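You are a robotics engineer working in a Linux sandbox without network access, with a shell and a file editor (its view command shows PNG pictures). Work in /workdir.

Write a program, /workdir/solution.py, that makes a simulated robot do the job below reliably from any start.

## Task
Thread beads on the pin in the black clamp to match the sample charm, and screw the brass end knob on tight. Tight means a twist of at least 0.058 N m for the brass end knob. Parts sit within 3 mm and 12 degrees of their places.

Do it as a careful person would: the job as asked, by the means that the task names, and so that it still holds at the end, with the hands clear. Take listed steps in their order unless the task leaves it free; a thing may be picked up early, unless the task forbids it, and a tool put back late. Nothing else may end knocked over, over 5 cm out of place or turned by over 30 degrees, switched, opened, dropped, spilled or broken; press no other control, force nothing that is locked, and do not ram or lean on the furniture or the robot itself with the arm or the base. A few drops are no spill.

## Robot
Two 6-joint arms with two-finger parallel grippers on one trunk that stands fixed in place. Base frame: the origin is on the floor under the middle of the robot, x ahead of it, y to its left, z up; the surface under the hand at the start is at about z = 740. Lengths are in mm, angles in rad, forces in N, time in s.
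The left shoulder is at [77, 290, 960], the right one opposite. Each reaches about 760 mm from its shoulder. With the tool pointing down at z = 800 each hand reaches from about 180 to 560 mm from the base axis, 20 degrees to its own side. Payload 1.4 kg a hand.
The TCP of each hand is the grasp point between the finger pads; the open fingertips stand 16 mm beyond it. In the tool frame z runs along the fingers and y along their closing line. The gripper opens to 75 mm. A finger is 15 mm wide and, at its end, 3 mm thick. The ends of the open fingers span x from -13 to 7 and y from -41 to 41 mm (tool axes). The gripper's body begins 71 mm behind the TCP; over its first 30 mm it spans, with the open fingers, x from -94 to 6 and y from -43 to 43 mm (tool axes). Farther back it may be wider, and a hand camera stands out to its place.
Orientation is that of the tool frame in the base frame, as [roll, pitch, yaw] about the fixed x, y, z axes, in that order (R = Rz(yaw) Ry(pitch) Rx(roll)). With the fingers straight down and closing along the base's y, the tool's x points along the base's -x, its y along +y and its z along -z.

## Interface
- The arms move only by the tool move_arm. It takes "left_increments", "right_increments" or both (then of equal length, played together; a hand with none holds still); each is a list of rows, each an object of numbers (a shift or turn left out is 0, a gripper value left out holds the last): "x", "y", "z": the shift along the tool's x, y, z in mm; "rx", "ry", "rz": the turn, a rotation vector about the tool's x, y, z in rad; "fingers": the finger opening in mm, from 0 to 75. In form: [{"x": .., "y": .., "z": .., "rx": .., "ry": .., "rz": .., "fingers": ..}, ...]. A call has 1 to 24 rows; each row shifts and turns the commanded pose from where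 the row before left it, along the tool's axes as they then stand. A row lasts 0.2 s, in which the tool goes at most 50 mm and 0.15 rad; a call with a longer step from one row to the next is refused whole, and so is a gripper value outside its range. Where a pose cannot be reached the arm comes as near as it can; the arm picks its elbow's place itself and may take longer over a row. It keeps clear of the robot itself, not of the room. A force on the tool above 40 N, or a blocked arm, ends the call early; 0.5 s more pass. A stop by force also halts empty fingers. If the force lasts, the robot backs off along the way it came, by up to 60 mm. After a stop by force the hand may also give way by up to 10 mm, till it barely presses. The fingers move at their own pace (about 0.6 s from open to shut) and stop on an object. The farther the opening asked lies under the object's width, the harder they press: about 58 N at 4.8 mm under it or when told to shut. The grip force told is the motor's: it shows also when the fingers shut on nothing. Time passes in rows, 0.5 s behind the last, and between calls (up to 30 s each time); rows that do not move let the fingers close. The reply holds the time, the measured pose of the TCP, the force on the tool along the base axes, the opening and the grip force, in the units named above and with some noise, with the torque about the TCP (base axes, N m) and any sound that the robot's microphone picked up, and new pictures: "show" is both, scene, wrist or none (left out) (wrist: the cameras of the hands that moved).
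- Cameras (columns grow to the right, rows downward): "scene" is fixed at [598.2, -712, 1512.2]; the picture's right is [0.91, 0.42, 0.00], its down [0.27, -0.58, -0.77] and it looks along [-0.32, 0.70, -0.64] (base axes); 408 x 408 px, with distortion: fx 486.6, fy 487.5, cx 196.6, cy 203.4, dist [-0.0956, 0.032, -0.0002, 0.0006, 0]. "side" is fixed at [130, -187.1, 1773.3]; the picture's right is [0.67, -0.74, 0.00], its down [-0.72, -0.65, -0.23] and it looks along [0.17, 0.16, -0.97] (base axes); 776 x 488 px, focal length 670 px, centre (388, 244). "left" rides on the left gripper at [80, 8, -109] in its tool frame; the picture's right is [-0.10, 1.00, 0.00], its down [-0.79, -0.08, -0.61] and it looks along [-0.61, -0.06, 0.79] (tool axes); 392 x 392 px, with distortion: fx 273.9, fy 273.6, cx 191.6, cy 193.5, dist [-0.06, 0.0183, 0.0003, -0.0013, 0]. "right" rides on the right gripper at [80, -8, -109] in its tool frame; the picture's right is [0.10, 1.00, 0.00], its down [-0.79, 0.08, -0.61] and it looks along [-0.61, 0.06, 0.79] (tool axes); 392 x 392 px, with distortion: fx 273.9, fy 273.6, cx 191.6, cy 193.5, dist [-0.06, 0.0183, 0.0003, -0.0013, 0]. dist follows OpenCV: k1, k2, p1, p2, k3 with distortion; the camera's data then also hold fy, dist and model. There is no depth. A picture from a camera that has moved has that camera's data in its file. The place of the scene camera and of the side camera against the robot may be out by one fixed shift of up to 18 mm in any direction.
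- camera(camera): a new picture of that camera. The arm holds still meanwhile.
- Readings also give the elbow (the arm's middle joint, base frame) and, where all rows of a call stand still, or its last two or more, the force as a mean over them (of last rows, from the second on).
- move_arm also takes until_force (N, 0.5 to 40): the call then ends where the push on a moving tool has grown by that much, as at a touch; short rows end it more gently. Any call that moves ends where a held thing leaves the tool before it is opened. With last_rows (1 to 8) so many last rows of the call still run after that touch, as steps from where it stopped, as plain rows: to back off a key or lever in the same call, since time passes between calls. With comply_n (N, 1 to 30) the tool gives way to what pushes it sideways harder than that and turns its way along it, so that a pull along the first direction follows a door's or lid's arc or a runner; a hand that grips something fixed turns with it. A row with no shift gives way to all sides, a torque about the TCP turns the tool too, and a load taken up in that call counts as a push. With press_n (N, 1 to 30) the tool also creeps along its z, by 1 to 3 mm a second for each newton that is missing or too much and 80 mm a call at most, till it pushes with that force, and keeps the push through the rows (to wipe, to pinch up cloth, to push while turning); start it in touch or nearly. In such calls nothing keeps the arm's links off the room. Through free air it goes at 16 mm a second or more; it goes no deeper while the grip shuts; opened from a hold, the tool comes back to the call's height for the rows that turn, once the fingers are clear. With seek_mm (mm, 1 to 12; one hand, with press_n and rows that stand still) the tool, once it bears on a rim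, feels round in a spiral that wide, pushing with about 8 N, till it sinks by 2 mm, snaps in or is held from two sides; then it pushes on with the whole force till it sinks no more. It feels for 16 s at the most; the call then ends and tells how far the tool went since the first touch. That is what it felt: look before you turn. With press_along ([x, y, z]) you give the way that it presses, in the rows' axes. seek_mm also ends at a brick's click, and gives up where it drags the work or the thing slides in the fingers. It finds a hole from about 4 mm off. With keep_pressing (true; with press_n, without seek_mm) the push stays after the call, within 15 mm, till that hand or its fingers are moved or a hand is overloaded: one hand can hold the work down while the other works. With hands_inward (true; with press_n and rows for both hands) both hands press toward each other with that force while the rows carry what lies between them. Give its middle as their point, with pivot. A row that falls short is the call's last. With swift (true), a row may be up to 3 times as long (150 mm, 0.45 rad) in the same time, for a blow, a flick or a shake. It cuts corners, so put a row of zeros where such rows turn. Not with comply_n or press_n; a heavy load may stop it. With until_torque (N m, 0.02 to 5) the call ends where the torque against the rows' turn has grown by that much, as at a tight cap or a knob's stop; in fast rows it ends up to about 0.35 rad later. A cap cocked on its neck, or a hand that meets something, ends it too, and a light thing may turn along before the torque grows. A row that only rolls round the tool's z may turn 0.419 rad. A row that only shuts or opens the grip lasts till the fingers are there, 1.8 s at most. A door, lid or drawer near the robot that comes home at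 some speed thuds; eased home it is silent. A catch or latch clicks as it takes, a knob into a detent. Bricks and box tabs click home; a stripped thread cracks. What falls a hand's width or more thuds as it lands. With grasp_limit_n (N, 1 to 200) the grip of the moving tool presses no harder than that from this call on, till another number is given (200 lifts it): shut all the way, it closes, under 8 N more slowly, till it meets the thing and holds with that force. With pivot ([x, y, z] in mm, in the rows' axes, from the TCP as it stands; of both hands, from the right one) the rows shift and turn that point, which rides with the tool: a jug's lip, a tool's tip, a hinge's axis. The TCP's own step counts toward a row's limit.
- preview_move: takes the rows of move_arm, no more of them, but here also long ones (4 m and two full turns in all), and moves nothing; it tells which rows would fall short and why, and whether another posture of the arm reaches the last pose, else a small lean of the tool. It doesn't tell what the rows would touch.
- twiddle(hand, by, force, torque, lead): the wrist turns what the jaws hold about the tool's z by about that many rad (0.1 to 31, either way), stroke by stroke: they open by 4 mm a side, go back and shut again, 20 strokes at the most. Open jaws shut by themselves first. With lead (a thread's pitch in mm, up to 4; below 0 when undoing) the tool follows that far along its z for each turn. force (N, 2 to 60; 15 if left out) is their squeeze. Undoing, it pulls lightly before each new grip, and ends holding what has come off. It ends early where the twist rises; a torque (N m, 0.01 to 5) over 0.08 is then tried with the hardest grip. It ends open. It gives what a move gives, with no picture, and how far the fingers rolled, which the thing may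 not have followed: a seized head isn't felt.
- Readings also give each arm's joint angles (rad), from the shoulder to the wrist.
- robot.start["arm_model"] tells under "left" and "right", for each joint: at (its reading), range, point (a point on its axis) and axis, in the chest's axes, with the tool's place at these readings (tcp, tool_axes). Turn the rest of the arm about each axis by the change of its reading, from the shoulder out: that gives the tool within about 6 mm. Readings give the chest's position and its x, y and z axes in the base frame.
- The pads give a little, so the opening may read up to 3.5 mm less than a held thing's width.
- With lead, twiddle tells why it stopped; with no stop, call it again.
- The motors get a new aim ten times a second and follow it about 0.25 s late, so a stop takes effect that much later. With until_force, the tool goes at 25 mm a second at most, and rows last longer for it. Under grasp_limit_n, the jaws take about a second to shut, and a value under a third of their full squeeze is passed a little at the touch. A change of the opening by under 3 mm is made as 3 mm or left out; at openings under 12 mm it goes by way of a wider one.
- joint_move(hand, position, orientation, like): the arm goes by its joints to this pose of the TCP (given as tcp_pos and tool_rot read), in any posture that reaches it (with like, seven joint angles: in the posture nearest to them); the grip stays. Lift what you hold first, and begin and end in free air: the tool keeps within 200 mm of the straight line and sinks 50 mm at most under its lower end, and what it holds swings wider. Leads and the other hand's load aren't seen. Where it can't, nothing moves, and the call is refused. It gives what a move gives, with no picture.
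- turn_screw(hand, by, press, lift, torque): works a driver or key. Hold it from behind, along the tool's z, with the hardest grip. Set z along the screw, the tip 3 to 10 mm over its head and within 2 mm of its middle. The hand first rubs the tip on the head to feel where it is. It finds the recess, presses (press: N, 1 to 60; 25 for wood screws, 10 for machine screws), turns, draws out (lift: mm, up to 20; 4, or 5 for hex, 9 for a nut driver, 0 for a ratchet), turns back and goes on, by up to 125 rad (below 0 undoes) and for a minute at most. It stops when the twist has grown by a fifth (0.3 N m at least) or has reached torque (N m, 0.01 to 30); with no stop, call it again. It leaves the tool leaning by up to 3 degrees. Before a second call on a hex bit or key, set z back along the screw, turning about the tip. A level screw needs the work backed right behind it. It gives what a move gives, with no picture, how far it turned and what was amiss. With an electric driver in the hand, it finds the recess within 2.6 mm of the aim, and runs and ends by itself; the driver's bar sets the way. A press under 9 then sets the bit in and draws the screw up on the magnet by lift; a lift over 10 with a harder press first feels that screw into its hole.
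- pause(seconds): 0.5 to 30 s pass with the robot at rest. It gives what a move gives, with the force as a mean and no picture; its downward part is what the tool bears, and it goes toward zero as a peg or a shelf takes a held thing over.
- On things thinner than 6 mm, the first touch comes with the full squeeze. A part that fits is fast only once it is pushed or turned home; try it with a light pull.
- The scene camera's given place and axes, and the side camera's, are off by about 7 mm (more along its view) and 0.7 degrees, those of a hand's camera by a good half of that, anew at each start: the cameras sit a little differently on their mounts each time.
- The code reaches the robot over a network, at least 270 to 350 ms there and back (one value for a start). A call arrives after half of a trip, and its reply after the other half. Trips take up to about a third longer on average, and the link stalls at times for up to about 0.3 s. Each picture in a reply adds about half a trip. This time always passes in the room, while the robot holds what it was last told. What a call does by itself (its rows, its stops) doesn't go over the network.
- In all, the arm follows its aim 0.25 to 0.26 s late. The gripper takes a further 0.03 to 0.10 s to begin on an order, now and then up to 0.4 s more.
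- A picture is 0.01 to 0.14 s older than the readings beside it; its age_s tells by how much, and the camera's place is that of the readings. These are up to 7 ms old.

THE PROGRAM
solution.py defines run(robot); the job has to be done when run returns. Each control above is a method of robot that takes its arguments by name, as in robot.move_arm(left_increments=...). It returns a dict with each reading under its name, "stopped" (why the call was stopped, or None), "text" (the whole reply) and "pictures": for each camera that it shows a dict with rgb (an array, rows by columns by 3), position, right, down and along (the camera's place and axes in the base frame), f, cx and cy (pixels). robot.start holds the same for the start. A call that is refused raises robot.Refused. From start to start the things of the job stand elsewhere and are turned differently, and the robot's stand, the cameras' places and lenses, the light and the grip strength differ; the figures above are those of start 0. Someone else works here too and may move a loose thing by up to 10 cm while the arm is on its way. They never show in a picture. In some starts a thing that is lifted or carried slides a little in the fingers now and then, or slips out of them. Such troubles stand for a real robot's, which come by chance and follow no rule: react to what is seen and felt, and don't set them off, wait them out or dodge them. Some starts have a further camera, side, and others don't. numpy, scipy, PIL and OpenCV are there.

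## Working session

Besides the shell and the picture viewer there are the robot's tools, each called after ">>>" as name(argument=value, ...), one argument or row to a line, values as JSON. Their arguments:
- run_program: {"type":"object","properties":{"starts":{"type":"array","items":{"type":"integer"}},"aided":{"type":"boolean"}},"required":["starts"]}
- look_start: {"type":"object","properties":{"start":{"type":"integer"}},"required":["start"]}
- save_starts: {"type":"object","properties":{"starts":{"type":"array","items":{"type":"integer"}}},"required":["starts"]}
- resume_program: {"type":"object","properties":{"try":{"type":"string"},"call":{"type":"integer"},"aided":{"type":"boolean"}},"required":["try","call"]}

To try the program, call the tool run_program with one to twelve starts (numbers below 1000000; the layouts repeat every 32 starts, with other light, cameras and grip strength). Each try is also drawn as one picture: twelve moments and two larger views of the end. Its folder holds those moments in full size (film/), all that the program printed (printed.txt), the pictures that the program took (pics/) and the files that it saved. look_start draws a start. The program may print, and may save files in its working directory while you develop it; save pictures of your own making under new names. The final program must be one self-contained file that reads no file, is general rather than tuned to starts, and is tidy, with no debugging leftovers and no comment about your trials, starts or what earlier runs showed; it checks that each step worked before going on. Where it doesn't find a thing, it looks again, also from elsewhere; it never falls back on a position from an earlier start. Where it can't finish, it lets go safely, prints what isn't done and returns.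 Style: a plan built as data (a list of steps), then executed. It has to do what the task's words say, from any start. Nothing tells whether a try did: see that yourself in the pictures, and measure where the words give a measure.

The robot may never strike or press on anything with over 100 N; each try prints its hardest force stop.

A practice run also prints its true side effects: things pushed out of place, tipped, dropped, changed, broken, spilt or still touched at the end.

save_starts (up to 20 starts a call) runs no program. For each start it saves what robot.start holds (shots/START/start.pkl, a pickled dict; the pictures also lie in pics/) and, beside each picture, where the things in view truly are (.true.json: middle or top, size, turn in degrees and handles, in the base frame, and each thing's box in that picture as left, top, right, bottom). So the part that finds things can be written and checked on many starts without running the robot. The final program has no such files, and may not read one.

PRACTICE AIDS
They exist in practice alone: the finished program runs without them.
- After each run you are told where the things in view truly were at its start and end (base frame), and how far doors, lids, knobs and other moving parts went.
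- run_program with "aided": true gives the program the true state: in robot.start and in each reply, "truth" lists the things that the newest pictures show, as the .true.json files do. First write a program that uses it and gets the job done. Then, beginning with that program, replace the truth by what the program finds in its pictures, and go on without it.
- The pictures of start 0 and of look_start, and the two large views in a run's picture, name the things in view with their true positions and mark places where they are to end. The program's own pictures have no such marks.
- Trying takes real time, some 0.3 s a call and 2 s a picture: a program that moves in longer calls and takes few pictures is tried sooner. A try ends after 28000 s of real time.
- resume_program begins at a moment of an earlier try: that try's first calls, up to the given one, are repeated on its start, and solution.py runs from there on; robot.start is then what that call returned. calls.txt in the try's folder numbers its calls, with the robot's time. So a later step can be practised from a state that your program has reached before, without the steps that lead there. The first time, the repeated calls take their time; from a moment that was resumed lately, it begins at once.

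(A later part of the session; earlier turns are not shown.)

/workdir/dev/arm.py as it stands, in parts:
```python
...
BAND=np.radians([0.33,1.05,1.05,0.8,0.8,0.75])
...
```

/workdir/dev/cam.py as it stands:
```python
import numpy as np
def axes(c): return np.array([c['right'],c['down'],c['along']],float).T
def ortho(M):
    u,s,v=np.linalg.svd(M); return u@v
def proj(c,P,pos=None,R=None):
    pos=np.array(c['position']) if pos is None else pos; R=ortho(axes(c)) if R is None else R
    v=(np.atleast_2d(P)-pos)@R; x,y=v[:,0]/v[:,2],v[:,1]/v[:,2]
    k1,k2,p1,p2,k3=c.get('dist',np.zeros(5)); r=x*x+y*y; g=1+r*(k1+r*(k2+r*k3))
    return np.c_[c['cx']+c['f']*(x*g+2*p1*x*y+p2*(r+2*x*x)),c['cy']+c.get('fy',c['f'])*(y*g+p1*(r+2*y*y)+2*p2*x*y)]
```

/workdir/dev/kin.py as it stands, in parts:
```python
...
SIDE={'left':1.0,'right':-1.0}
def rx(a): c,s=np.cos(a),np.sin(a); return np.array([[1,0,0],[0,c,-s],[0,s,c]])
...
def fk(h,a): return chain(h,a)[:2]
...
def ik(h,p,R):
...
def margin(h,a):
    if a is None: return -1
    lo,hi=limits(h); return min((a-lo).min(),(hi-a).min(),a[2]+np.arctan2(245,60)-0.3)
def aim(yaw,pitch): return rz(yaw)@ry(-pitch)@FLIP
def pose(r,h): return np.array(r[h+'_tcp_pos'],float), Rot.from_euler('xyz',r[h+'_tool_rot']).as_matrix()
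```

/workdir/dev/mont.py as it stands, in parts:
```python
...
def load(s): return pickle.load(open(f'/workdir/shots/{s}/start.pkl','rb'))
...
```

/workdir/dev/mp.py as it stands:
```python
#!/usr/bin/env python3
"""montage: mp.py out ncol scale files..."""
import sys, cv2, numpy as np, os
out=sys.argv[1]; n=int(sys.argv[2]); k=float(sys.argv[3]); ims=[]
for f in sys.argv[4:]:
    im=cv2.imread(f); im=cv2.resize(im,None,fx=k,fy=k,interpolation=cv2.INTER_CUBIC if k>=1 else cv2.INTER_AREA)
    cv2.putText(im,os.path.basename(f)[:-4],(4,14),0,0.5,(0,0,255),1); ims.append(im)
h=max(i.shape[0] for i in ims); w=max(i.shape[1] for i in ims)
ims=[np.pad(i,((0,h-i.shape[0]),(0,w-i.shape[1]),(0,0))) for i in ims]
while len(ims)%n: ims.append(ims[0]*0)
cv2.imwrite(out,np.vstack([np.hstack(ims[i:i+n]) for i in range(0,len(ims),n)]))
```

```bash
cd /workdir; ls -la --time-style=full-iso runs/011_start0 runs/011_start0/* | head -30; cat runs/011_start0/printed.txt runs/011_start0/calls.txt 2>/dev/null | tail; ps aux | head -20
cat > dev/t6.py <<'E'
import sys; sys.path.insert(0,'/workdir/dev')
from arm import *
rng=np.random.default_rng(1)
for h in SIDE:
    a0=np.radians([10*SIDE[h],-15,15,-15,0,0]); c1=c2=c3=0
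    for i in range(5000):
        p=np.array([rng.uniform(220,520),SIDE[h]*rng.uniform(-60,330),rng.uniform(955,1030)])
        tgt=np.array([rng.uniform(380,480),rng.uniform(-60,100),745.])
        d=tgt-p; yaw=np.arctan2(d[1],d[0]+120)+rng.uniform(-.3,.3)
        R=aim(yaw,np.radians(rng.uniform(-25,20)))@rx(rng.uniform(-.25,.25))
        a=ik(h,p,R)
        if margin(h,a)<0.08: continue
        c1+=1
        c=p+R@[80,0,-109]; v=tgt-c; v/=np.linalg.norm(v)
        if v@(R@[-0.42,0,0.9])<0.93: continue
        c2+=1
        if min(fk(h,a0+(a-a0)*t)[0][2] for t in np.linspace(0,1,9))<950: continue
        c3+=1
    print(h,c1,c2,c3)
E
timeout 100 python dev/t6.py
```

```text
-rw-r--r-- 1 agent agent   52 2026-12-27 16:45:45.526038144 +0000 runs/011_start0/printed.txt
-rw-r--r-- 1 agent agent 1795 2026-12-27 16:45:43.504332268 +0000 runs/011_start0/solution.py

runs/011_start0:
total 24
drwxr-xr-x  4 agent agent 4096 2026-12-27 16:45:43.843463224 +0000 .
drwxr-xr-x 15 agent agent 4096 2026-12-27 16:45:43.499463209 +0000 ..
drwxr-xr-x  2 agent agent 4096 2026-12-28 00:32:23.824644216 +0000 .link
drwxr-xr-x  2 agent agent 4096 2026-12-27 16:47:43.495356062 +0000 pics
-rw-r--r--  1 agent agent   52 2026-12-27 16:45:45.526038144 +0000 printed.txt
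-rw-r--r--  1 agent agent 1795 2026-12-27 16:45:43.504332268 +0000 solution.py

runs/011_start0/pics:
total 17892
drwxr-xr-x 2 agent agent   4096 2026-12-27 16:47:43.495356062 +0000 .
drwxr-xr-x 4 agent agent   4096 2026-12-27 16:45:43.843463224 +0000 ..
-rw-r--r-- 1 agent agent    274 1970-01-01 00:00:00.000000000 +0000 000_left.json
-rw-r--r-- 1 agent agent 240900 1970-01-01 00:00:00.000000000 +0000 000_left.png
-rw-r--r-- 1 agent agent    273 1970-01-01 00:00:00.000000000 +0000 000_right.json
-rw-r--r-- 1 agent agent 226910 1970-01-01 00:00:00.000000000 +0000 000_right.png
-rw-r--r-- 1 agent agent    272 1970-01-01 00:00:00.000000000 +0000 000_scene.json
-rw-r--r-- 1 agent agent 269670 1970-01-01 00:00:00.000000000 +0000 000_scene.png
-rw-r--r-- 1 agent agent    197 1970-01-01 00:00:00.000000000 +0000 000_side.json
-rw-r--r-- 1 agent agent 516305 1970-01-01 00:00:00.000000000 +0000 000_side.png
-rw-r--r-- 1 agent agent    273 1970-01-01 00:00:00.000000000 +0000 003_left.json
-rw-r--r-- 1 agent agent 243637 1970-01-01 00:00:00.000000000 +0000 003_left.png
-rw-r--r-- 1 agent agent    272 1970-01-01 00:00:00.000000000 +0000 005_left.json
-rw-r--r-- 1 agent agent 243278 1970-01-01 00:00:00.000000000 +0000 005_left.png
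-rw-r--r-- 1 agent agent    275 1970-01-01 00:00:00.000000000 +0000 006_left.json
-rw-r--r-- 1 agent agent 250167 1970-01-01 00:00:00.000000000 +0000 006_left.png
[ 273.08  337.57 1031.5 ]
[ 273.08 -337.57 1031.5 ]
USER       PID %CPU %MEM    VSZ   RSS TTY      STAT START   TIME COMMAND
root         1  0.2  0.3  64972 12828 ?        S<Ll Dec27   1:19 /process_api --firecracker-init --addr 0.0.0.0:2024 --max-ws-buffer-size 32768 --block-local-connections --log-vsock-port 5002 --control-vsock-port 5001 --listen-vsock-port 2024 --tcp-readiness-only --auth-required
root         2  0.0  0.0      0     0 ?        S    Dec27   0:00 [kthreadd]
root         3  0.0  0.0      0     0 ?        S    Dec27   0:00 [pool_workqueue_release]
root         4  0.0  0.0      0     0 ?        I<   Dec27   0:00 [kworker/R-rcu_gp]
root         5  0.0  0.0      0     0 ?        I<   Dec27   0:00 [kworker/R-sync_wq]
root         6  0.0  0.0      0     0 ?        I<   Dec27   0:00 [kworker/R-kvfree_rcu_reclaim]
root         7  0.0  0.0      0     0 ?        I<   Dec27   0:00 [kworker/R-slub_flushwq]
root         8  0.0  0.0      0     0 ?        I<   Dec27   0:00 [kworker/R-netns]
root        10  0.0  0.0      0     0 ?        I<   Dec27   0:00 [kworker/0:0H-kblockd]
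root        13  0.0  0.0      0     0 ?        I<   Dec27   0:00 [kworker/R-mm_percpu_wq]
root        14  0.0  0.0      0     0 ?        S    Dec27   0:00 [ksoftirqd/0]
root        15  0.0  0.0      0     0 ?        I    Dec27   0:01 [rcu_preempt]
root        16  0.0  0.0      0     0 ?        S    Dec27   0:00 [rcu_exp_par_gp_kthread_worker/0]
root        17  0.0  0.0      0     0 ?        S    Dec27   0:00 [rcu_exp_gp_kthread_worker]
root        18  0.0  0.0      0     0 ?        S    Dec27   0:00 [migration/0]
root        19  0.0  0.0      0     0 ?        I<   Dec27   0:00 [kworker/R-vmap_drain]
root        20  0.0  0.0      0     0 ?        I<   Dec27   0:00 [kworker/R-vmap_drain_helpers]
root        21  0.0  0.0      0     0 ?        S    Dec27   0:00 [cpuhp/0]
root        22  0.0  0.0      0     0 ?        S    Dec27   0:00 [cpuhp/1]
left 1726 1138 1138
right 1745 1081 1081
```

```bash
cd /workdir; for s in 0 1 3 5; do echo == $s; ls runs/011_start$s/pics | grep png | tr '\n' ' '; echo; ls -la --time-style=full-iso runs/011_start$s/ | head -12; done; cat runs/011_start0/pics/005_left.json; ls -la runs/011_start0/.link; df -h /workdir | tail -1; free -m; uptime; dmesg 2>/dev/null | tail -5
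```

```text
== 0
000_left.png 000_right.png 000_scene.png 000_side.png 003_left.png 005_left.png 006_left.png 007_left.png 009_left.png 010_left.png 012_left.png 013_left.png 015_left.png 016_left.png 018_left.png 019_left.png 021_left.png 022_left.png 024_left.png 025_left.png 026_left.png 028_left.png 029_left.png 030_left.png 032_left.png 033_left.png 035_left.png 036_left.png 038_left.png 039_left.png 040_left.png 042_left.png 043_left.png 045_left.png 046_left.png 047_left.png 049_left.png 050_left.png 052_left.png 053_left.png 055_left.png 056_left.png 057_left.png 059_left.png 060_left.png 061_left.png 064_right.png 065_right.png 067_right.png 068_right.png 069_right.png 071_right.png 072_right.png 073_right.png 075_right.png 076_right.png 077_right.png 078_right.png 080_right.png 081_right.png 082_right.png 084_right.png 085_right.png 086_right.png 087_right.png 089_right.png 090_right.png 091_right.png 092_right.png 094_right.png 095_right.png 096_right.png 097_right.png 099_right.png 
total 24
drwxr-xr-x  4 agent agent 4096 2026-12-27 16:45:43.843463224 +0000 .
drwxr-xr-x 15 agent agent 4096 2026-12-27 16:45:43.499463209 +0000 ..
drwxr-xr-x  2 agent agent 4096 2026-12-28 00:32:23.824644216 +0000 .link
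drwxr-xr-x  2 agent agent 4096 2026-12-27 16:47:43.495356062 +0000 pics
-rw-r--r--  1 agent agent   52 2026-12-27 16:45:45.526038144 +0000 printed.txt
-rw-r--r--  1 agent agent 1795 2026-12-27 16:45:43.504332268 +0000 solution.py
== 1
000_left.png 000_right.png 000_scene.png 000_side.png 003_left.png 005_left.png 006_left.png 008_left.png 009_left.png 011_left.png 012_left.png 014_left.png 015_left.png 017_left.png 018_left.png 020_left.png 021_left.png 023_left.png 024_left.png 026_left.png 027_left.png 028_left.png 030_left.png 031_left.png 033_left.png 034_left.png 036_left.png 037_left.png 039_left.png 040_left.png 042_left.png 043_left.png 045_left.png 046_left.png 047_left.png 049_left.png 050_left.png 052_left.png 053_left.png 055_left.png 056_left.png 058_left.png 059_left.png 060_left.png 062_left.png 063_left.png 066_right.png 067_right.png 069_right.png 070_right.png 071_right.png 073_right.png 074_right.png 075_right.png 077_right.png 078_right.png 079_right.png 080_right.png 082_right.png 083_right.png 084_right.png 086_right.png 087_right.png 088_right.png 089_right.png 091_right.png 092_right.png 093_right.png 094_right.png 096_right.png 097_right.png 098_right.png 099_right.png 101_right.png 
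total 24
drwxr-xr-x  4 agent agent 4096 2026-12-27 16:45:41.531463126 +0000 .
drwxr-xr-x 15 agent agent 4096 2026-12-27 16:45:43.499463209 +0000 ..
drwxr-xr-x  2 agent agent 4096 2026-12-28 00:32:21.500644118 +0000 .link
drwxr-xr-x  2 agent agent 4096 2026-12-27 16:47:45.835179215 +0000 pics
-rw-r--r--  1 agent agent   52 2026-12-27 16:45:44.257398776 +0000 printed.txt
-rw-r--r--  1 agent agent 1795 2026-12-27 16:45:41.165782905 +0000 solution.py
== 3
000_left.png 000_right.png 000_scene.png 000_side.png 003_left.png 005_left.png 006_left.png 007_left.png 009_left.png 010_left.png 012_left.png 013_left.png 015_left.png 016_left.png 018_left.png 019_left.png 021_left.png 022_left.png 024_left.png 025_left.png 026_left.png 028_left.png 029_left.png 030_left.png 032_left.png 033_left.png 035_left.png 036_left.png 038_left.png 039_left.png 040_left.png 042_left.png 043_left.png 045_left.png 046_left.png 047_left.png 049_left.png 050_left.png 052_left.png 053_left.png 055_left.png 056_left.png 057_left.png 059_left.png 060_left.png 061_left.png 064_right.png 065_right.png 067_right.png 068_right.png 069_right.png 071_right.png 072_right.png 073_right.png 075_right.png 076_right.png 077_right.png 078_right.png 080_right.png 081_right.png 082_right.png 084_right.png 085_right.png 086_right.png 087_right.png 089_right.png 090_right.png 091_right.png 093_right.png 094_right.png 095_right.png 096_right.png 098_right.png 099_right.png 
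total 24
drwxr-xr-x  4 agent agent 4096 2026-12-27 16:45:43.727463219 +0000 .
drwxr-xr-x 15 agent agent 4096 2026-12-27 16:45:43.499463209 +0000 ..
drwxr-xr-x  2 agent agent 4096 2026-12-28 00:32:23.708644212 +0000 .link
drwxr-xr-x  2 agent agent 4096 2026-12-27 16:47:45.536274942 +0000 pics
-rw-r--r--  1 agent agent   52 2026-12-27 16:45:45.635463300 +0000 printed.txt
-rw-r--r--  1 agent agent 1795 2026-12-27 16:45:43.392310897 +0000 solution.py
== 5
000_left.png 000_right.png 000_scene.png 000_side.png 003_left.png 005_left.png 006_left.png 008_left.png 009_left.png 011_left.png 012_left.png 014_left.png 015_left.png 017_left.png 018_left.png 020_left.png 021_left.png 023_left.png 024_left.png 026_left.png 027_left.png 028_left.png 030_left.png 031_left.png 033_left.png 034_left.png 036_left.png 037_left.png 039_left.png 040_left.png 041_left.png 043_left.png 044_left.png 046_left.png 047_left.png 048_left.png 050_left.png 051_left.png 053_left.png 054_left.png 056_left.png 057_left.png 058_left.png 060_left.png 061_left.png 062_left.png 065_right.png 066_right.png 068_right.png 069_right.png 070_right.png 072_right.png 073_right.png 074_right.png 076_right.png 077_right.png 078_right.png 079_right.png 081_right.png 082_right.png 083_right.png 085_right.png 086_right.png 087_right.png 088_right.png 090_right.png 091_right.png 092_right.png 094_right.png 095_right.png 096_right.png 097_right.png 099_right.png 100_right.png 
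total 24
drwxr-xr-x  4 agent agent 4096 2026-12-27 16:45:43.547463211 +0000 .
drwxr-xr-x 15 agent agent 4096 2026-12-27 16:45:43.499463209 +0000 ..
drwxr-xr-x  2 agent agent 4096 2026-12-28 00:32:23.544644205 +0000 .link
drwxr-xr-x  2 agent agent 4096 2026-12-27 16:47:45.303944305 +0000 pics
-rw-r--r--  1 agent agent   52 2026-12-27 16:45:45.347463287 +0000 printed.txt
-rw-r--r--  1 agent agent 1795 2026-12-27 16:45:43.175465032 +0000 solution.py
{"position": [196.8, 152.2, 1076.6], "right": [0.3548, 0.9062, -0.2299], "down": [0.7962, -0.164, 0.5823], "along": [0.49, -0.3897, -0.7798], "f": 273.9, "cx": 191.6, "cy": 193.5, "fy": 273.6, "dist": [-0.06, 0.0183, 0.0003, -0.0013, 0], "model": "radial", "age_s": 0.033}total 812
drwxr-xr-x 2 agent agent 4096 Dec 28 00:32 .
drwxr-xr-x 4 agent agent 4096 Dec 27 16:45 ..
-rw-r--r-- 1 agent agent 5434 Jan  1  1970 answer0
-rw-r--r-- 1 agent agent 3846 Jan  1  1970 answer1
-rw-r--r-- 1 agent agent 4108 Jan  1  1970 answer10
-rw-r--r-- 1 agent agent 4141 Jan  1  1970 answer11
-rw-r--r-- 1 agent agent 4129 Jan  1  1970 answer12
-rw-r--r-- 1 agent agent 4126 Jan  1  1970 answer13
-rw-r--r-- 1 agent agent 4135 Jan  1  1970 answer14
-rw-r--r-- 1 agent agent 4148 Jan  1  1970 answer15
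-rw-r--r-- 1 agent agent 4145 Jan  1  1970 answer16
-rw-r--r-- 1 agent agent 4135 Jan  1  1970 answer17
-rw-r--r-- 1 agent agent 4134 Jan  1  1970 answer18
-rw-r--r-- 1 agent agent 4120 Jan  1  1970 answer19
-rw-r--r-- 1 agent agent 3831 Jan  1  1970 answer2
-rw-r--r-- 1 agent agent 4123 Jan  1  1970 answer20
-rw-r--r-- 1 agent agent 4121 Jan  1  1970 answer21
-rw-r--r-- 1 agent agent 4123 Jan  1  1970 answer22
-rw-r--r-- 1 agent agent 4127 Jan  1  1970 answer23
-rw-r--r-- 1 agent agent 4138 Jan  1  1970 answer24
-rw-r--r-- 1 agent agent 4125 Jan  1  1970 answer25
-rw-r--r-- 1 agent agent 4127 Jan  1  1970 answer26
-rw-r--r-- 1 agent agent 4121 Jan  1  1970 answer27
-rw-r--r-- 1 agent agent 4126 Jan  1  1970 answer28
-rw-r--r-- 1 agent agent 4130 Jan  1  1970 answer29
-rw-r--r-- 1 agent agent 4120 Jan  1  1970 answer3
-rw-r--r-- 1 agent agent 4136 Jan  1  1970 answer30
-rw-r--r-- 1 agent agent 4130 Jan  1  1970 answer31
-rw-r--r-- 1 agent agent 4126 Jan  1  1970 answer32
-rw-r--r-- 1 agent agent 4119 Jan  1  1970 answer33
-rw-r--r-- 1 agent agent 4123 Jan  1  1970 answer34
-rw-r--r-- 1 agent agent 4126 Jan  1  1970 answer35
-rw-r--r-- 1 agent agent 4126 Jan  1  1970 answer36
-rw-r--r-- 1 agent agent 4140 Jan  1  1970 answer37
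-rw-r--r-- 1 agent agent 4121 Jan  1  1970 answer38
-rw-r--r-- 1 agent agent 4129 Jan  1  1970 answer39
-rw-r--r-- 1 agent agent 4119 Jan  1  1970 answer4
-rw-r--r-- 1 agent agent 4140 Jan  1  1970 answer40
-rw-r--r-- 1 agent agent 4121 Jan  1  1970 answer41
-rw-r--r-- 1 agent agent 4129 Jan  1  1970 answer42
-rw-r--r-- 1 agent agent 4117 Jan  1  1970 answer43
-rw-r--r-- 1 agent agent 4129 Jan  1  1970 answer44
-rw-r--r-- 1 agent agent 3963 Jan  1  1970 answer45
-rw-r--r-- 1 agent agent 3839 Jan  1  1970 answer46
-rw-r--r-- 1 agent agent 3977 Jan  1  1970 answer47
-rw-r--r-- 1 agent agent 3845 Jan  1  1970 answer48
-rw-r--r-- 1 agent agent 4121 Jan  1  1970 answer49
-rw-r--r-- 1 agent agent 4118 Jan  1  1970 answer5
-rw-r--r-- 1 agent agent 3841 Jan  1  1970 answer50
-rw-r--r-- 1 agent agent 3827 Jan  1  1970 answer51
-rw-r--r-- 1 agent agent 3831 Jan  1  1970 answer52
-rw-r--r-- 1 agent agent 3833 Jan  1  1970 answer53
-rw-r--r-- 1 agent agent 3973 Jan  1  1970 answer54
-rw-r--r-- 1 agent agent 4121 Jan  1  1970 answer55
-rw-r--r-- 1 agent agent 4117 Jan  1  1970 answer56
-rw-r--r-- 1 agent agent 3833 Jan  1  1970 answer57
-rw-r--r-- 1 agent agent 3839 Jan  1  1970 answer58
-rw-r--r-- 1 agent agent 3831 Jan  1  1970 answer59
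-rw-r--r-- 1 agent agent 4126 Jan  1  1970 answer6
-rw-r--r-- 1 agent agent 4119 Jan  1  1970 answer60
-rw-r--r-- 1 agent agent 4117 Jan  1  1970 answer61
-rw-r--r-- 1 agent agent 3985 Jan  1  1970 answer62
-rw-r--r-- 1 agent agent 3839 Jan  1  1970 answer63
-rw-r--r-- 1 agent agent 4135 Jan  1  1970 answer64
-rw-r--r-- 1 agent agent 4141 Jan  1  1970 answer65
-rw-r--r-- 1 agent agent 4141 Jan  1  1970 answer66
-rw-r--r-- 1 agent agent 3847 Jan  1  1970 answer67
-rw-r--r-- 1 agent agent 4125 Jan  1  1970 answer68
-rw-r--r-- 1 agent agent 3845 Jan  1  1970 answer69
-rw-r--r-- 1 agent agent 4115 Jan  1  1970 answer7
-rw-r--r-- 1 agent agent 3837 Jan  1  1970 answer70
-rw-r--r-- 1 agent agent 3973 Jan  1  1970 answer71
-rw-r--r-- 1 agent agent 3971 Jan  1  1970 answer72
-rw-r--r-- 1 agent agent 3983 Jan  1  1970 answer73
-rw-r--r-- 1 agent agent 4119 Jan  1  1970 answer8
-rw-r--r-- 1 agent agent 4121 Jan  1  1970 answer9
-rw-r--r-- 1 agent agent  213 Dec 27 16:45 call1
-rw-r--r-- 1 agent agent 2022 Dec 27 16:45 call10
-rw-r--r-- 1 agent agent 1717 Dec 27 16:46 call11
-rw-r--r-- 1 agent agent  895 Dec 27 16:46 call12
-rw-r--r-- 1 agent agent 1369 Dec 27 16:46 call13
-rw-r--r-- 1 agent agent  886 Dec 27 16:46 call14
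-rw-r--r-- 1 agent agent 1875 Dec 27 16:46 call15
-rw-r--r-- 1 agent agent 1703 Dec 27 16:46 call16
-rw-r--r-- 1 agent agent  885 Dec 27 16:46 call17
-rw-r--r-- 1 agent agent  737 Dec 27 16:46 call18
-rw-r--r-- 1 agent agent  735 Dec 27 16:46 call19
-rw-r--r-- 1 agent agent  213 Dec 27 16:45 call2
-rw-r--r-- 1 agent agent  728 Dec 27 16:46 call20
-rw-r--r-- 1 agent agent 1064 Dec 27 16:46 call21
-rw-r--r-- 1 agent agent 1540 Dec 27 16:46 call22
-rw-r--r-- 1 agent agent 1370 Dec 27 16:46 call23
-rw-r--r-- 1 agent agent 1521 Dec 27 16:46 call24
-rw-r--r-- 1 agent agent 1870 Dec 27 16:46 call25
-rw-r--r-- 1 agent agent 1037 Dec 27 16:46 call26
-rw-r--r-- 1 agent agent  896 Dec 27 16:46 call27
-rw-r--r-- 1 agent agent 1044 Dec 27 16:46 call28
-rw-r--r-- 1 agent agent 1858 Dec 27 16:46 call29
-rw-r--r-- 1 agent agent 1686 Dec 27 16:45 call3
-rw-r--r-- 1 agent agent 1530 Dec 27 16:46 call30
-rw-r--r-- 1 agent agent 1059 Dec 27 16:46 call31
-rw-r--r-- 1 agent agent  572 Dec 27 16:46 call32
-rw-r--r-- 1 agent agent 1057 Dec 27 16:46 call33
-rw-r--r-- 1 agent agent  728 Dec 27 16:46 call34
-rw-r--r-- 1 agent agent 1049 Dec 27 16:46 call35
-rw-r--r-- 1 agent agent 1881 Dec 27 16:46 call36
-rw-r--r-- 1 agent agent 1694 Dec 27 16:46 call37
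-rw-r--r-- 1 agent agent 1075 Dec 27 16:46 call38
-rw-r--r-- 1 agent agent 1388 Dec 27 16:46 call39
-rw-r--r-- 1 agent agent 1211 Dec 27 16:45 call4
-rw-r--r-- 1 agent agent  891 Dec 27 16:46 call40
-rw-r--r-- 1 agent agent 1061 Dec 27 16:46 call41
-rw-r--r-- 1 agent agent  415 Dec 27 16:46 call42
-rw-r--r-- 1 agent agent 1689 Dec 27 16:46 call43
-rw-r--r-- 1 agent agent 1535 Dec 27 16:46 call44
-rw-r--r-- 1 agent agent 1216 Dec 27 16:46 call45
-rw-r--r-- 1 agent agent 1373 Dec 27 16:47 call46
-rw-r--r-- 1 agent agent  735 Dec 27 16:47 call47
-rw-r--r-- 1 agent agent 1047 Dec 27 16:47 call48
-rw-r--r-- 1 agent agent 1394 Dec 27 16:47 call49
-rw-r--r-- 1 agent agent  730 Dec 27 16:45 call5
-rw-r--r-- 1 agent agent 1536 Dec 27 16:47 call50
-rw-r--r-- 1 agent agent 1696 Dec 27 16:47 call51
-rw-r--r-- 1 agent agent 1536 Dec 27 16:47 call52
-rw-r--r-- 1 agent agent 1072 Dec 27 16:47 call53
-rw-r--r-- 1 agent agent  893 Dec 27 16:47 call54
-rw-r--r-- 1 agent agent  416 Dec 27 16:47 call55
-rw-r--r-- 1 agent agent  565 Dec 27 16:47 call56
-rw-r--r-- 1 agent agent 1219 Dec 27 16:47 call57
-rw-r--r-- 1 agent agent 1859 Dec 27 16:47 call58
-rw-r--r-- 1 agent agent 1535 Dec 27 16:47 call59
-rw-r--r-- 1 agent agent  731 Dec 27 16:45 call6
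-rw-r--r-- 1 agent agent  897 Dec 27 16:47 call60
-rw-r--r-- 1 agent agent  740 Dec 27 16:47 call61
-rw-r--r-- 1 agent agent  579 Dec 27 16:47 call62
-rw-r--r-- 1 agent agent  724 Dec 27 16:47 call63
-rw-r--r-- 1 agent agent 1230 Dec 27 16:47 call64
-rw-r--r-- 1 agent agent 1527 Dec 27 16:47 call65
-rw-r--r-- 1 agent agent 1366 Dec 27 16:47 call66
-rw-r--r-- 1 agent agent 1355 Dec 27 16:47 call67
-rw-r--r-- 1 agent agent 1394 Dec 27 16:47 call68
-rw-r--r-- 1 agent agent  732 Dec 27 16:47 call69
-rw-r--r-- 1 agent agent 1718 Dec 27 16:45 call7
-rw-r--r-- 1 agent agent  888 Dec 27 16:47 call70
-rw-r--r-- 1 agent agent 1397 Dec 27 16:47 call71
-rw-r--r-- 1 agent agent 1525 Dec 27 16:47 call72
-rw-r--r-- 1 agent agent 1367 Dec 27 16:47 call73
-rw-r--r-- 1 agent agent 1536 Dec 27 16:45 call8
-rw-r--r-- 1 agent agent 1545 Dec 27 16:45 call9
-rw-r--r-- 1 agent agent    4 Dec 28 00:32 end
-rw-r--r-- 1 agent agent    5 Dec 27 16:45 pid
-rw-r--r-- 1 agent agent    0 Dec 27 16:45 up
/dev/vda        252G  1.8G   80G   3% /
               total        used        free      shared  buff/cache   available
Mem:            3984         272        3753          13         162        3712
Swap:              0           0           0
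 00:37:28 up  8:50,  0 users,  load average: 0.10, 1.47, 2.88
```

```bash
cd /workdir; cat > dev/t6.py <<'E'
import sys; sys.path.insert(0,'/workdir/dev')
from arm import *
rng=np.random.default_rng(1)
for h in SIDE:
    a0=np.radians([10*SIDE[h],-15,15,-15,0,0]); n=0; tries=0
    while n<30 and tries<3000:
        tries+=1
        p=np.array([rng.uniform(220,520),SIDE[h]*rng.uniform(-60,330),rng.uniform(955,1030)])
        tgt=np.array([rng.uniform(380,480),rng.uniform(-60,100),745.])
        d=tgt-p; yaw=np.arctan2(d[1],d[0]+120)+rng.uniform(-.3,.3)
        R=aim(yaw,np.radians(rng.uniform(-25,20)))@rx(rng.uniform(-.25,.25))
        a=ik(h,p,R)
        if margin(h,a)<0.08: continue
        c=p+R@[80,0,-109]; v=tgt-c; v/=np.linalg.norm(v)
        if v@(R@[-0.42,0,0.9])<0.93: continue
        if min(fk(h,a0+(a-a0)*t)[0][2] for t in np.linspace(0,1,9))<950: continue
        n+=1; a0=a+BAND if n%5==0 else a
    print(h,n,tries,fk(h,a0)[0])
E
timeout 100 python dev/t6.py; python dev/mp.py dev/m.png 4 1 runs/011_start0/pics/0{03,05,06,07}_left.png runs/011_start1/pics/0{03,05,06,08}_left.png runs/011_start3/pics/0{64,65,67,68}_right.png runs/011_start5/pics/0{65,66,68,69}_right.png
```

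```text
left 30 132 [ 342.39   90.43 1005.66]
right 20 3000 [358.25 -67.15 948.9 ]
```

View /workdir/dev/m.png

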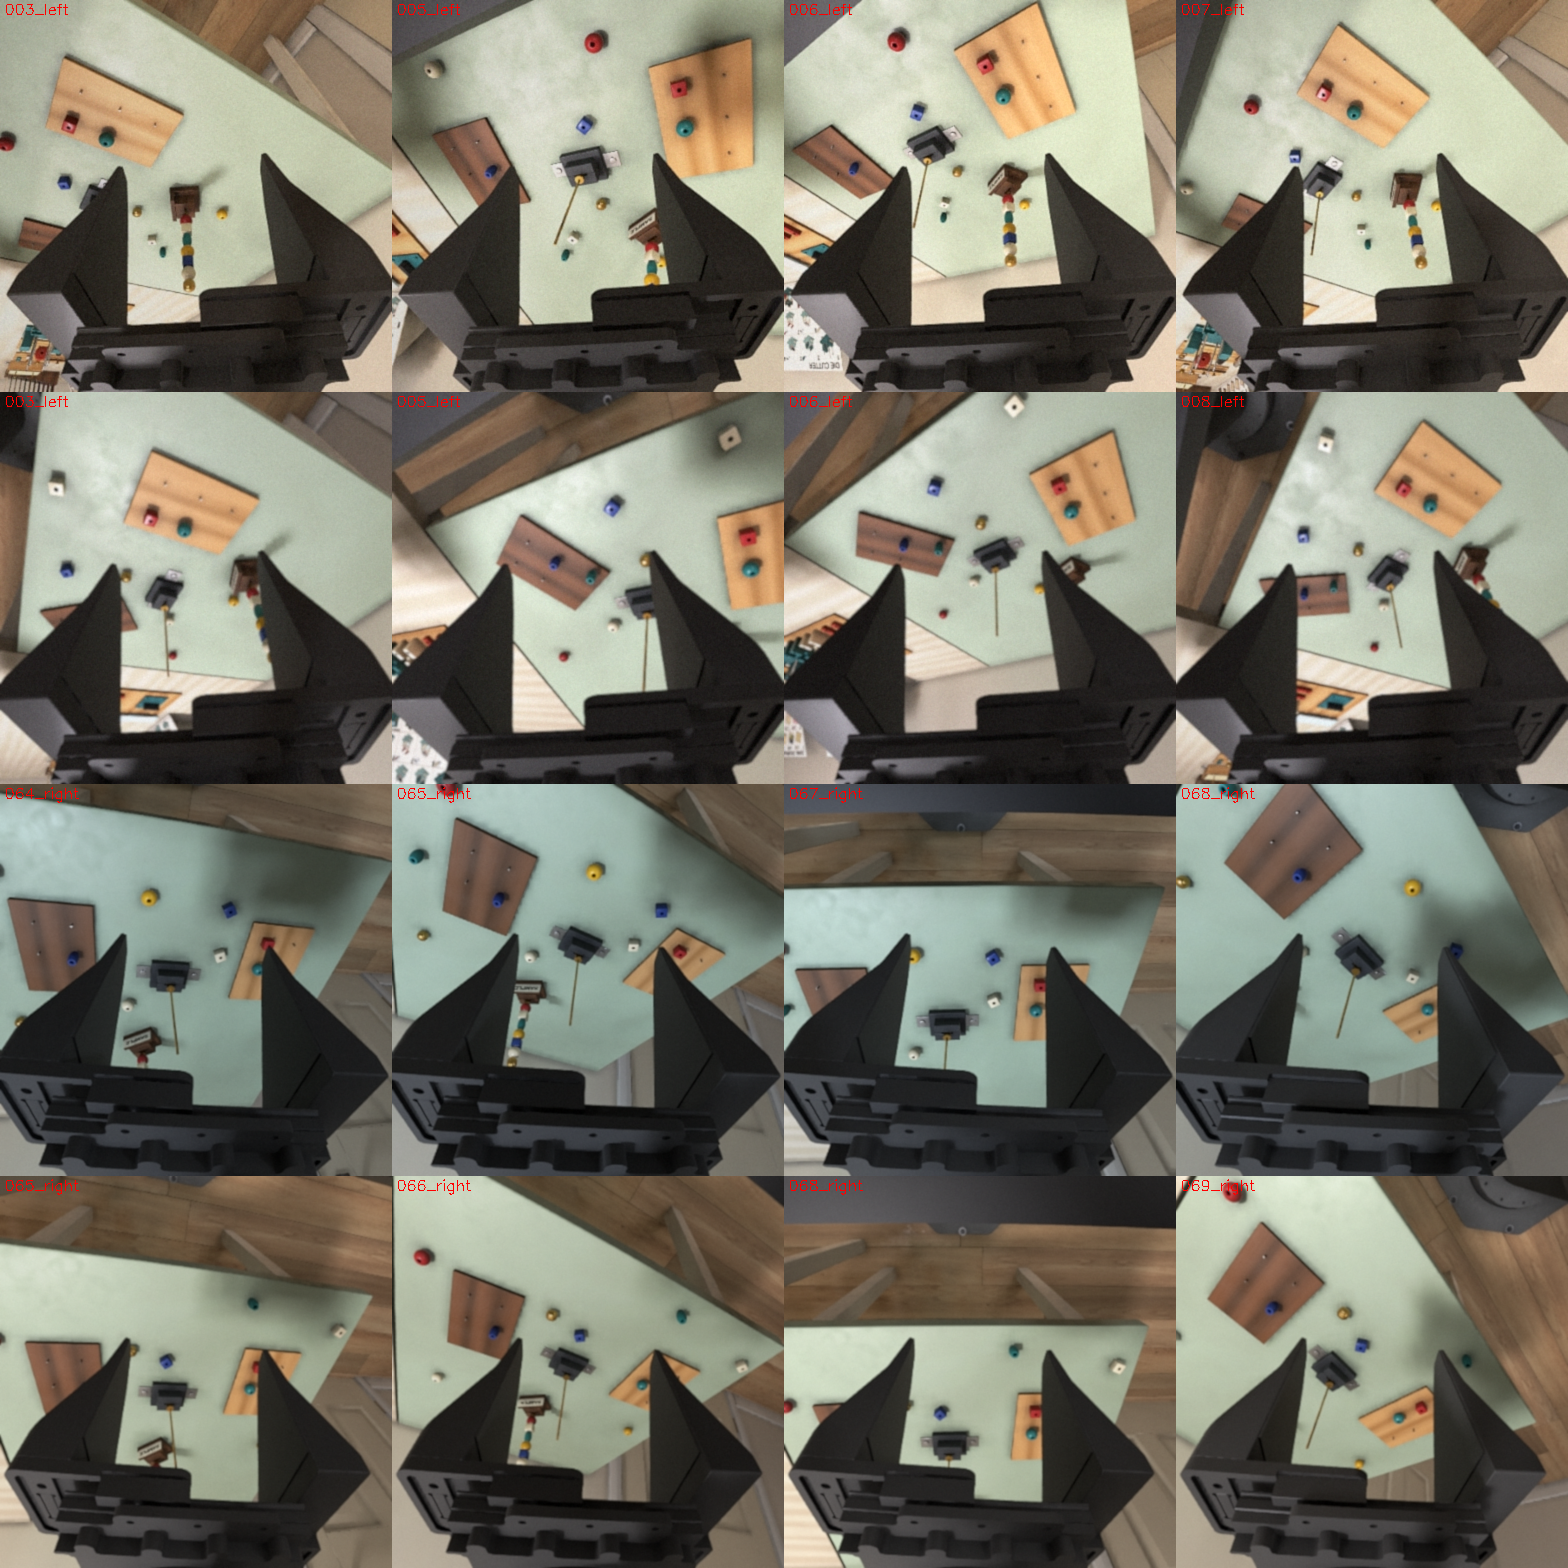

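```bash
cd /workdir; cat > dev/data.py <<'E'
import json, glob, os, cv2, numpy as np, pickle
from kin import *
from cam import *
def loadpic(f):
    c=json.load(open(f[:-4]+'.json')); c['rgb']=cv2.imread(f)[...,::-1].copy(); c['file']=f; return c
def start(s): return pickle.load(open(f'/workdir/shots/{s}/start.pkl','rb'))
def truth(s):
    T={}
    for f in glob.glob(f'/workdir/shots/{s}/pics/*.true.json'):
        j=json.load(open(f)); j=j if isinstance(j,list) else j.get('things',j)
        for t in j: T[t['name']]=t
    return T
def mount(h):
    r=start(0); p,R=pose(r,h); c=r['pictures'][h]
    return R.T@(np.array(c['position'])-p), R.T@ortho(axes(c))
E
cd dev; python -c "
from data import *
np.set_printoptions(precision=4,suppress=True)
print(list(truth(0).values())[0])
for h in SIDE:
  for s in (0,1,3,5,7):
    r=start(s); p,R=pose(r,h); c=r['pictures'][h]
    print(h,R.T@(np.array(c['position'])-p), Rot.from_matrix(R.T@ortho(axes(c))).as_euler('ZYX',degrees=True),c['f'],c['cx'],c['cy'],c['dist'])
"
cd ..; python - <<'E'
import cv2,numpy as np
fs=['runs/011_start0/pics/006_left.png','runs/011_start1/pics/006_left.png','runs/011_start3/pics/065_right.png','runs/011_start5/pics/066_right.png']
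ims=[cv2.resize(cv2.imread(f)[0:290,40:340],None,fx=2.6,fy=2.6,interpolation=cv2.INTER_CUBIC) for f in fs]
cv2.imwrite('dev/m.png',np.vstack([np.hstack(ims[:2]),np.hstack(ims[2:])]))
E
```

```text
{'name': 'red round bead', 'centre': [217.0, 83.0, 749.0], 'size': [22.0, 22.0, 19.0], 'yaw': -153.0, 'tilt': 0, 'foot_top_z': [740.0, 759.0], 'box': [125, -12, 143, -4]}
left [  80.0429    7.8331 -109.0366] [ 95.5918   0.0012 -37.6624] 273.9 191.6 193.5 [-0.06    0.0183  0.0003 -0.0013  0.    ]
left [  79.9469    8.2282 -108.9649] [ 95.5768  -0.0222 -37.7273] 273.9 191.6 193.5 [-0.06    0.0183  0.0003 -0.0013  0.    ]
left [  79.9721    8.0766 -108.7601] [ 95.5822  -0.0962 -37.6552] 273.9 191.6 193.5 [-0.06    0.0183  0.0003 -0.0013  0.    ]
left [  79.4133    7.5948 -108.8255] [ 95.6969   0.0145 -37.6818] 273.9 191.6 193.5 [-0.06    0.0183  0.0003 -0.0013  0.    ]
left [  79.9184    7.3566 -109.0683] [ 95.6253   0.0645 -37.7579] 273.9 191.6 193.5 [-0.06    0.0183  0.0003 -0.0013  0.    ]
right [  80.5402   -7.674  -109.5854] [ 84.4103   0.0281 -37.6597] 273.9 191.6 193.5 [-0.06    0.0183  0.0003 -0.0013  0.    ]
right [  79.9935   -8.468  -109.0221] [ 84.3462   0.0679 -37.7442] 273.9 191.6 193.5 [-0.06    0.0183  0.0003 -0.0013  0.    ]
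right [  80.0043   -8.5948 -109.0077] [ 84.3712  -0.0298 -37.6991] 273.9 191.6 193.5 [-0.06    0.0183  0.0003 -0.0013  0.    ]
right [  78.957    -8.5723 -107.3202] [ 84.4614   0.0467 -37.7682] 273.9 191.6 193.5 [-0.06    0.0183  0.0003 -0.0013  0.    ]
right [  80.821    -8.0662 -109.0651] [ 84.3865   0.0386 -37.7384] 273.9 191.6 193.5 [-0.06    0.0183  0.0003 -0.0013  0.    ]
```

View /workdir/dev/m.png

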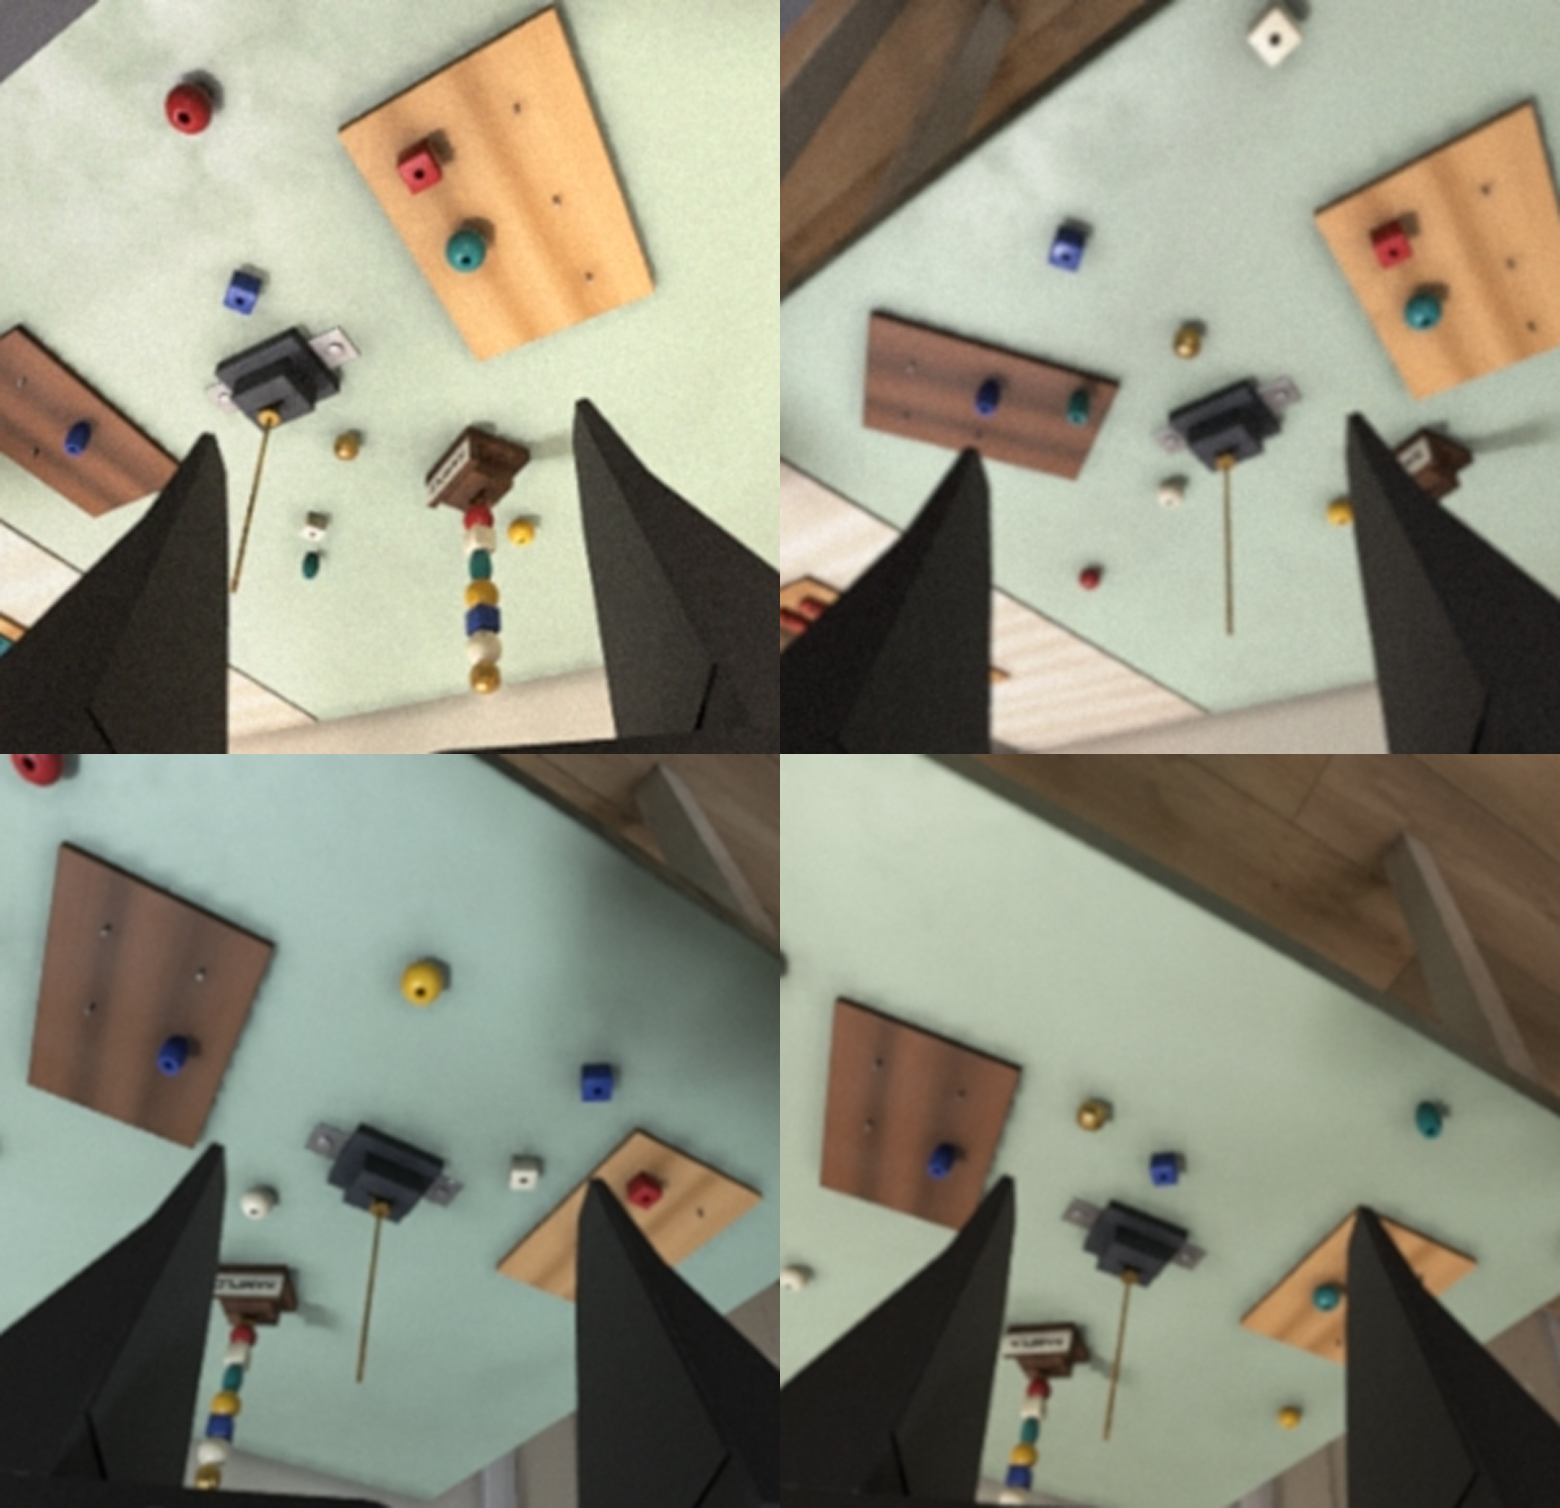

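```bash
cd /workdir/dev; cat > t7.py <<'E'
from data import *
fs=['../runs/011_start0/pics/006_left.png','../runs/011_start1/pics/006_left.png','../runs/011_start3/pics/065_right.png','../runs/011_start5/pics/066_right.png']
out=[];out2=[]
for f in fs:
    im=loadpic(f)['rgb']; L=np.log(cv2.GaussianBlur(im.astype(np.float32),(0,0),0.7)+4)
    u=L[...,0]-L[...,1]; v=L[...,2]-L[...,1]
    m=(im[...,1]>80)&(u<-0.01)&(u>-0.35)&(abs(v)<0.35)
    u0,v0=np.median(u[m]),np.median(v[m]); print(u0,v0,np.median(im[m],axis=0))
    u-=u0; v-=v0
    S=np.full((600,600,3),60,np.uint8); k=im.max(2)>35
    x=np.clip((u[k]*180+300).astype(int),0,599); y=np.clip((-v[k]*180+250).astype(int),0,599)
    for g in np.arange(-1.5,1.6,.5):
        cv2.line(S,(int(g*180+300),0),(int(g*180+300),599),(90,90,90)); cv2.line(S,(0,int(-g*180+250)),(599,int(-g*180+250)),(90,90,90))
    S[y,x]=im[k]; out.append(S)
    out2.append(cv2.resize(np.dstack([np.clip(u*500+128,0,255)]*3).astype(np.uint8),(600,600)))
cv2.imwrite('m.png',np.vstack([np.hstack(out[:3]),np.hstack(out2[:3])])[...,::-1])
E
python t7.py
```

```text
-0.02779007 -0.13043737 [216. 222. 196.]
-0.048529625 -0.092363834 [185. 194. 178.]
-0.13279581 -0.06285262 [147. 170. 158.]
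-0.05537367 -0.126647 [170. 180. 158.]
```

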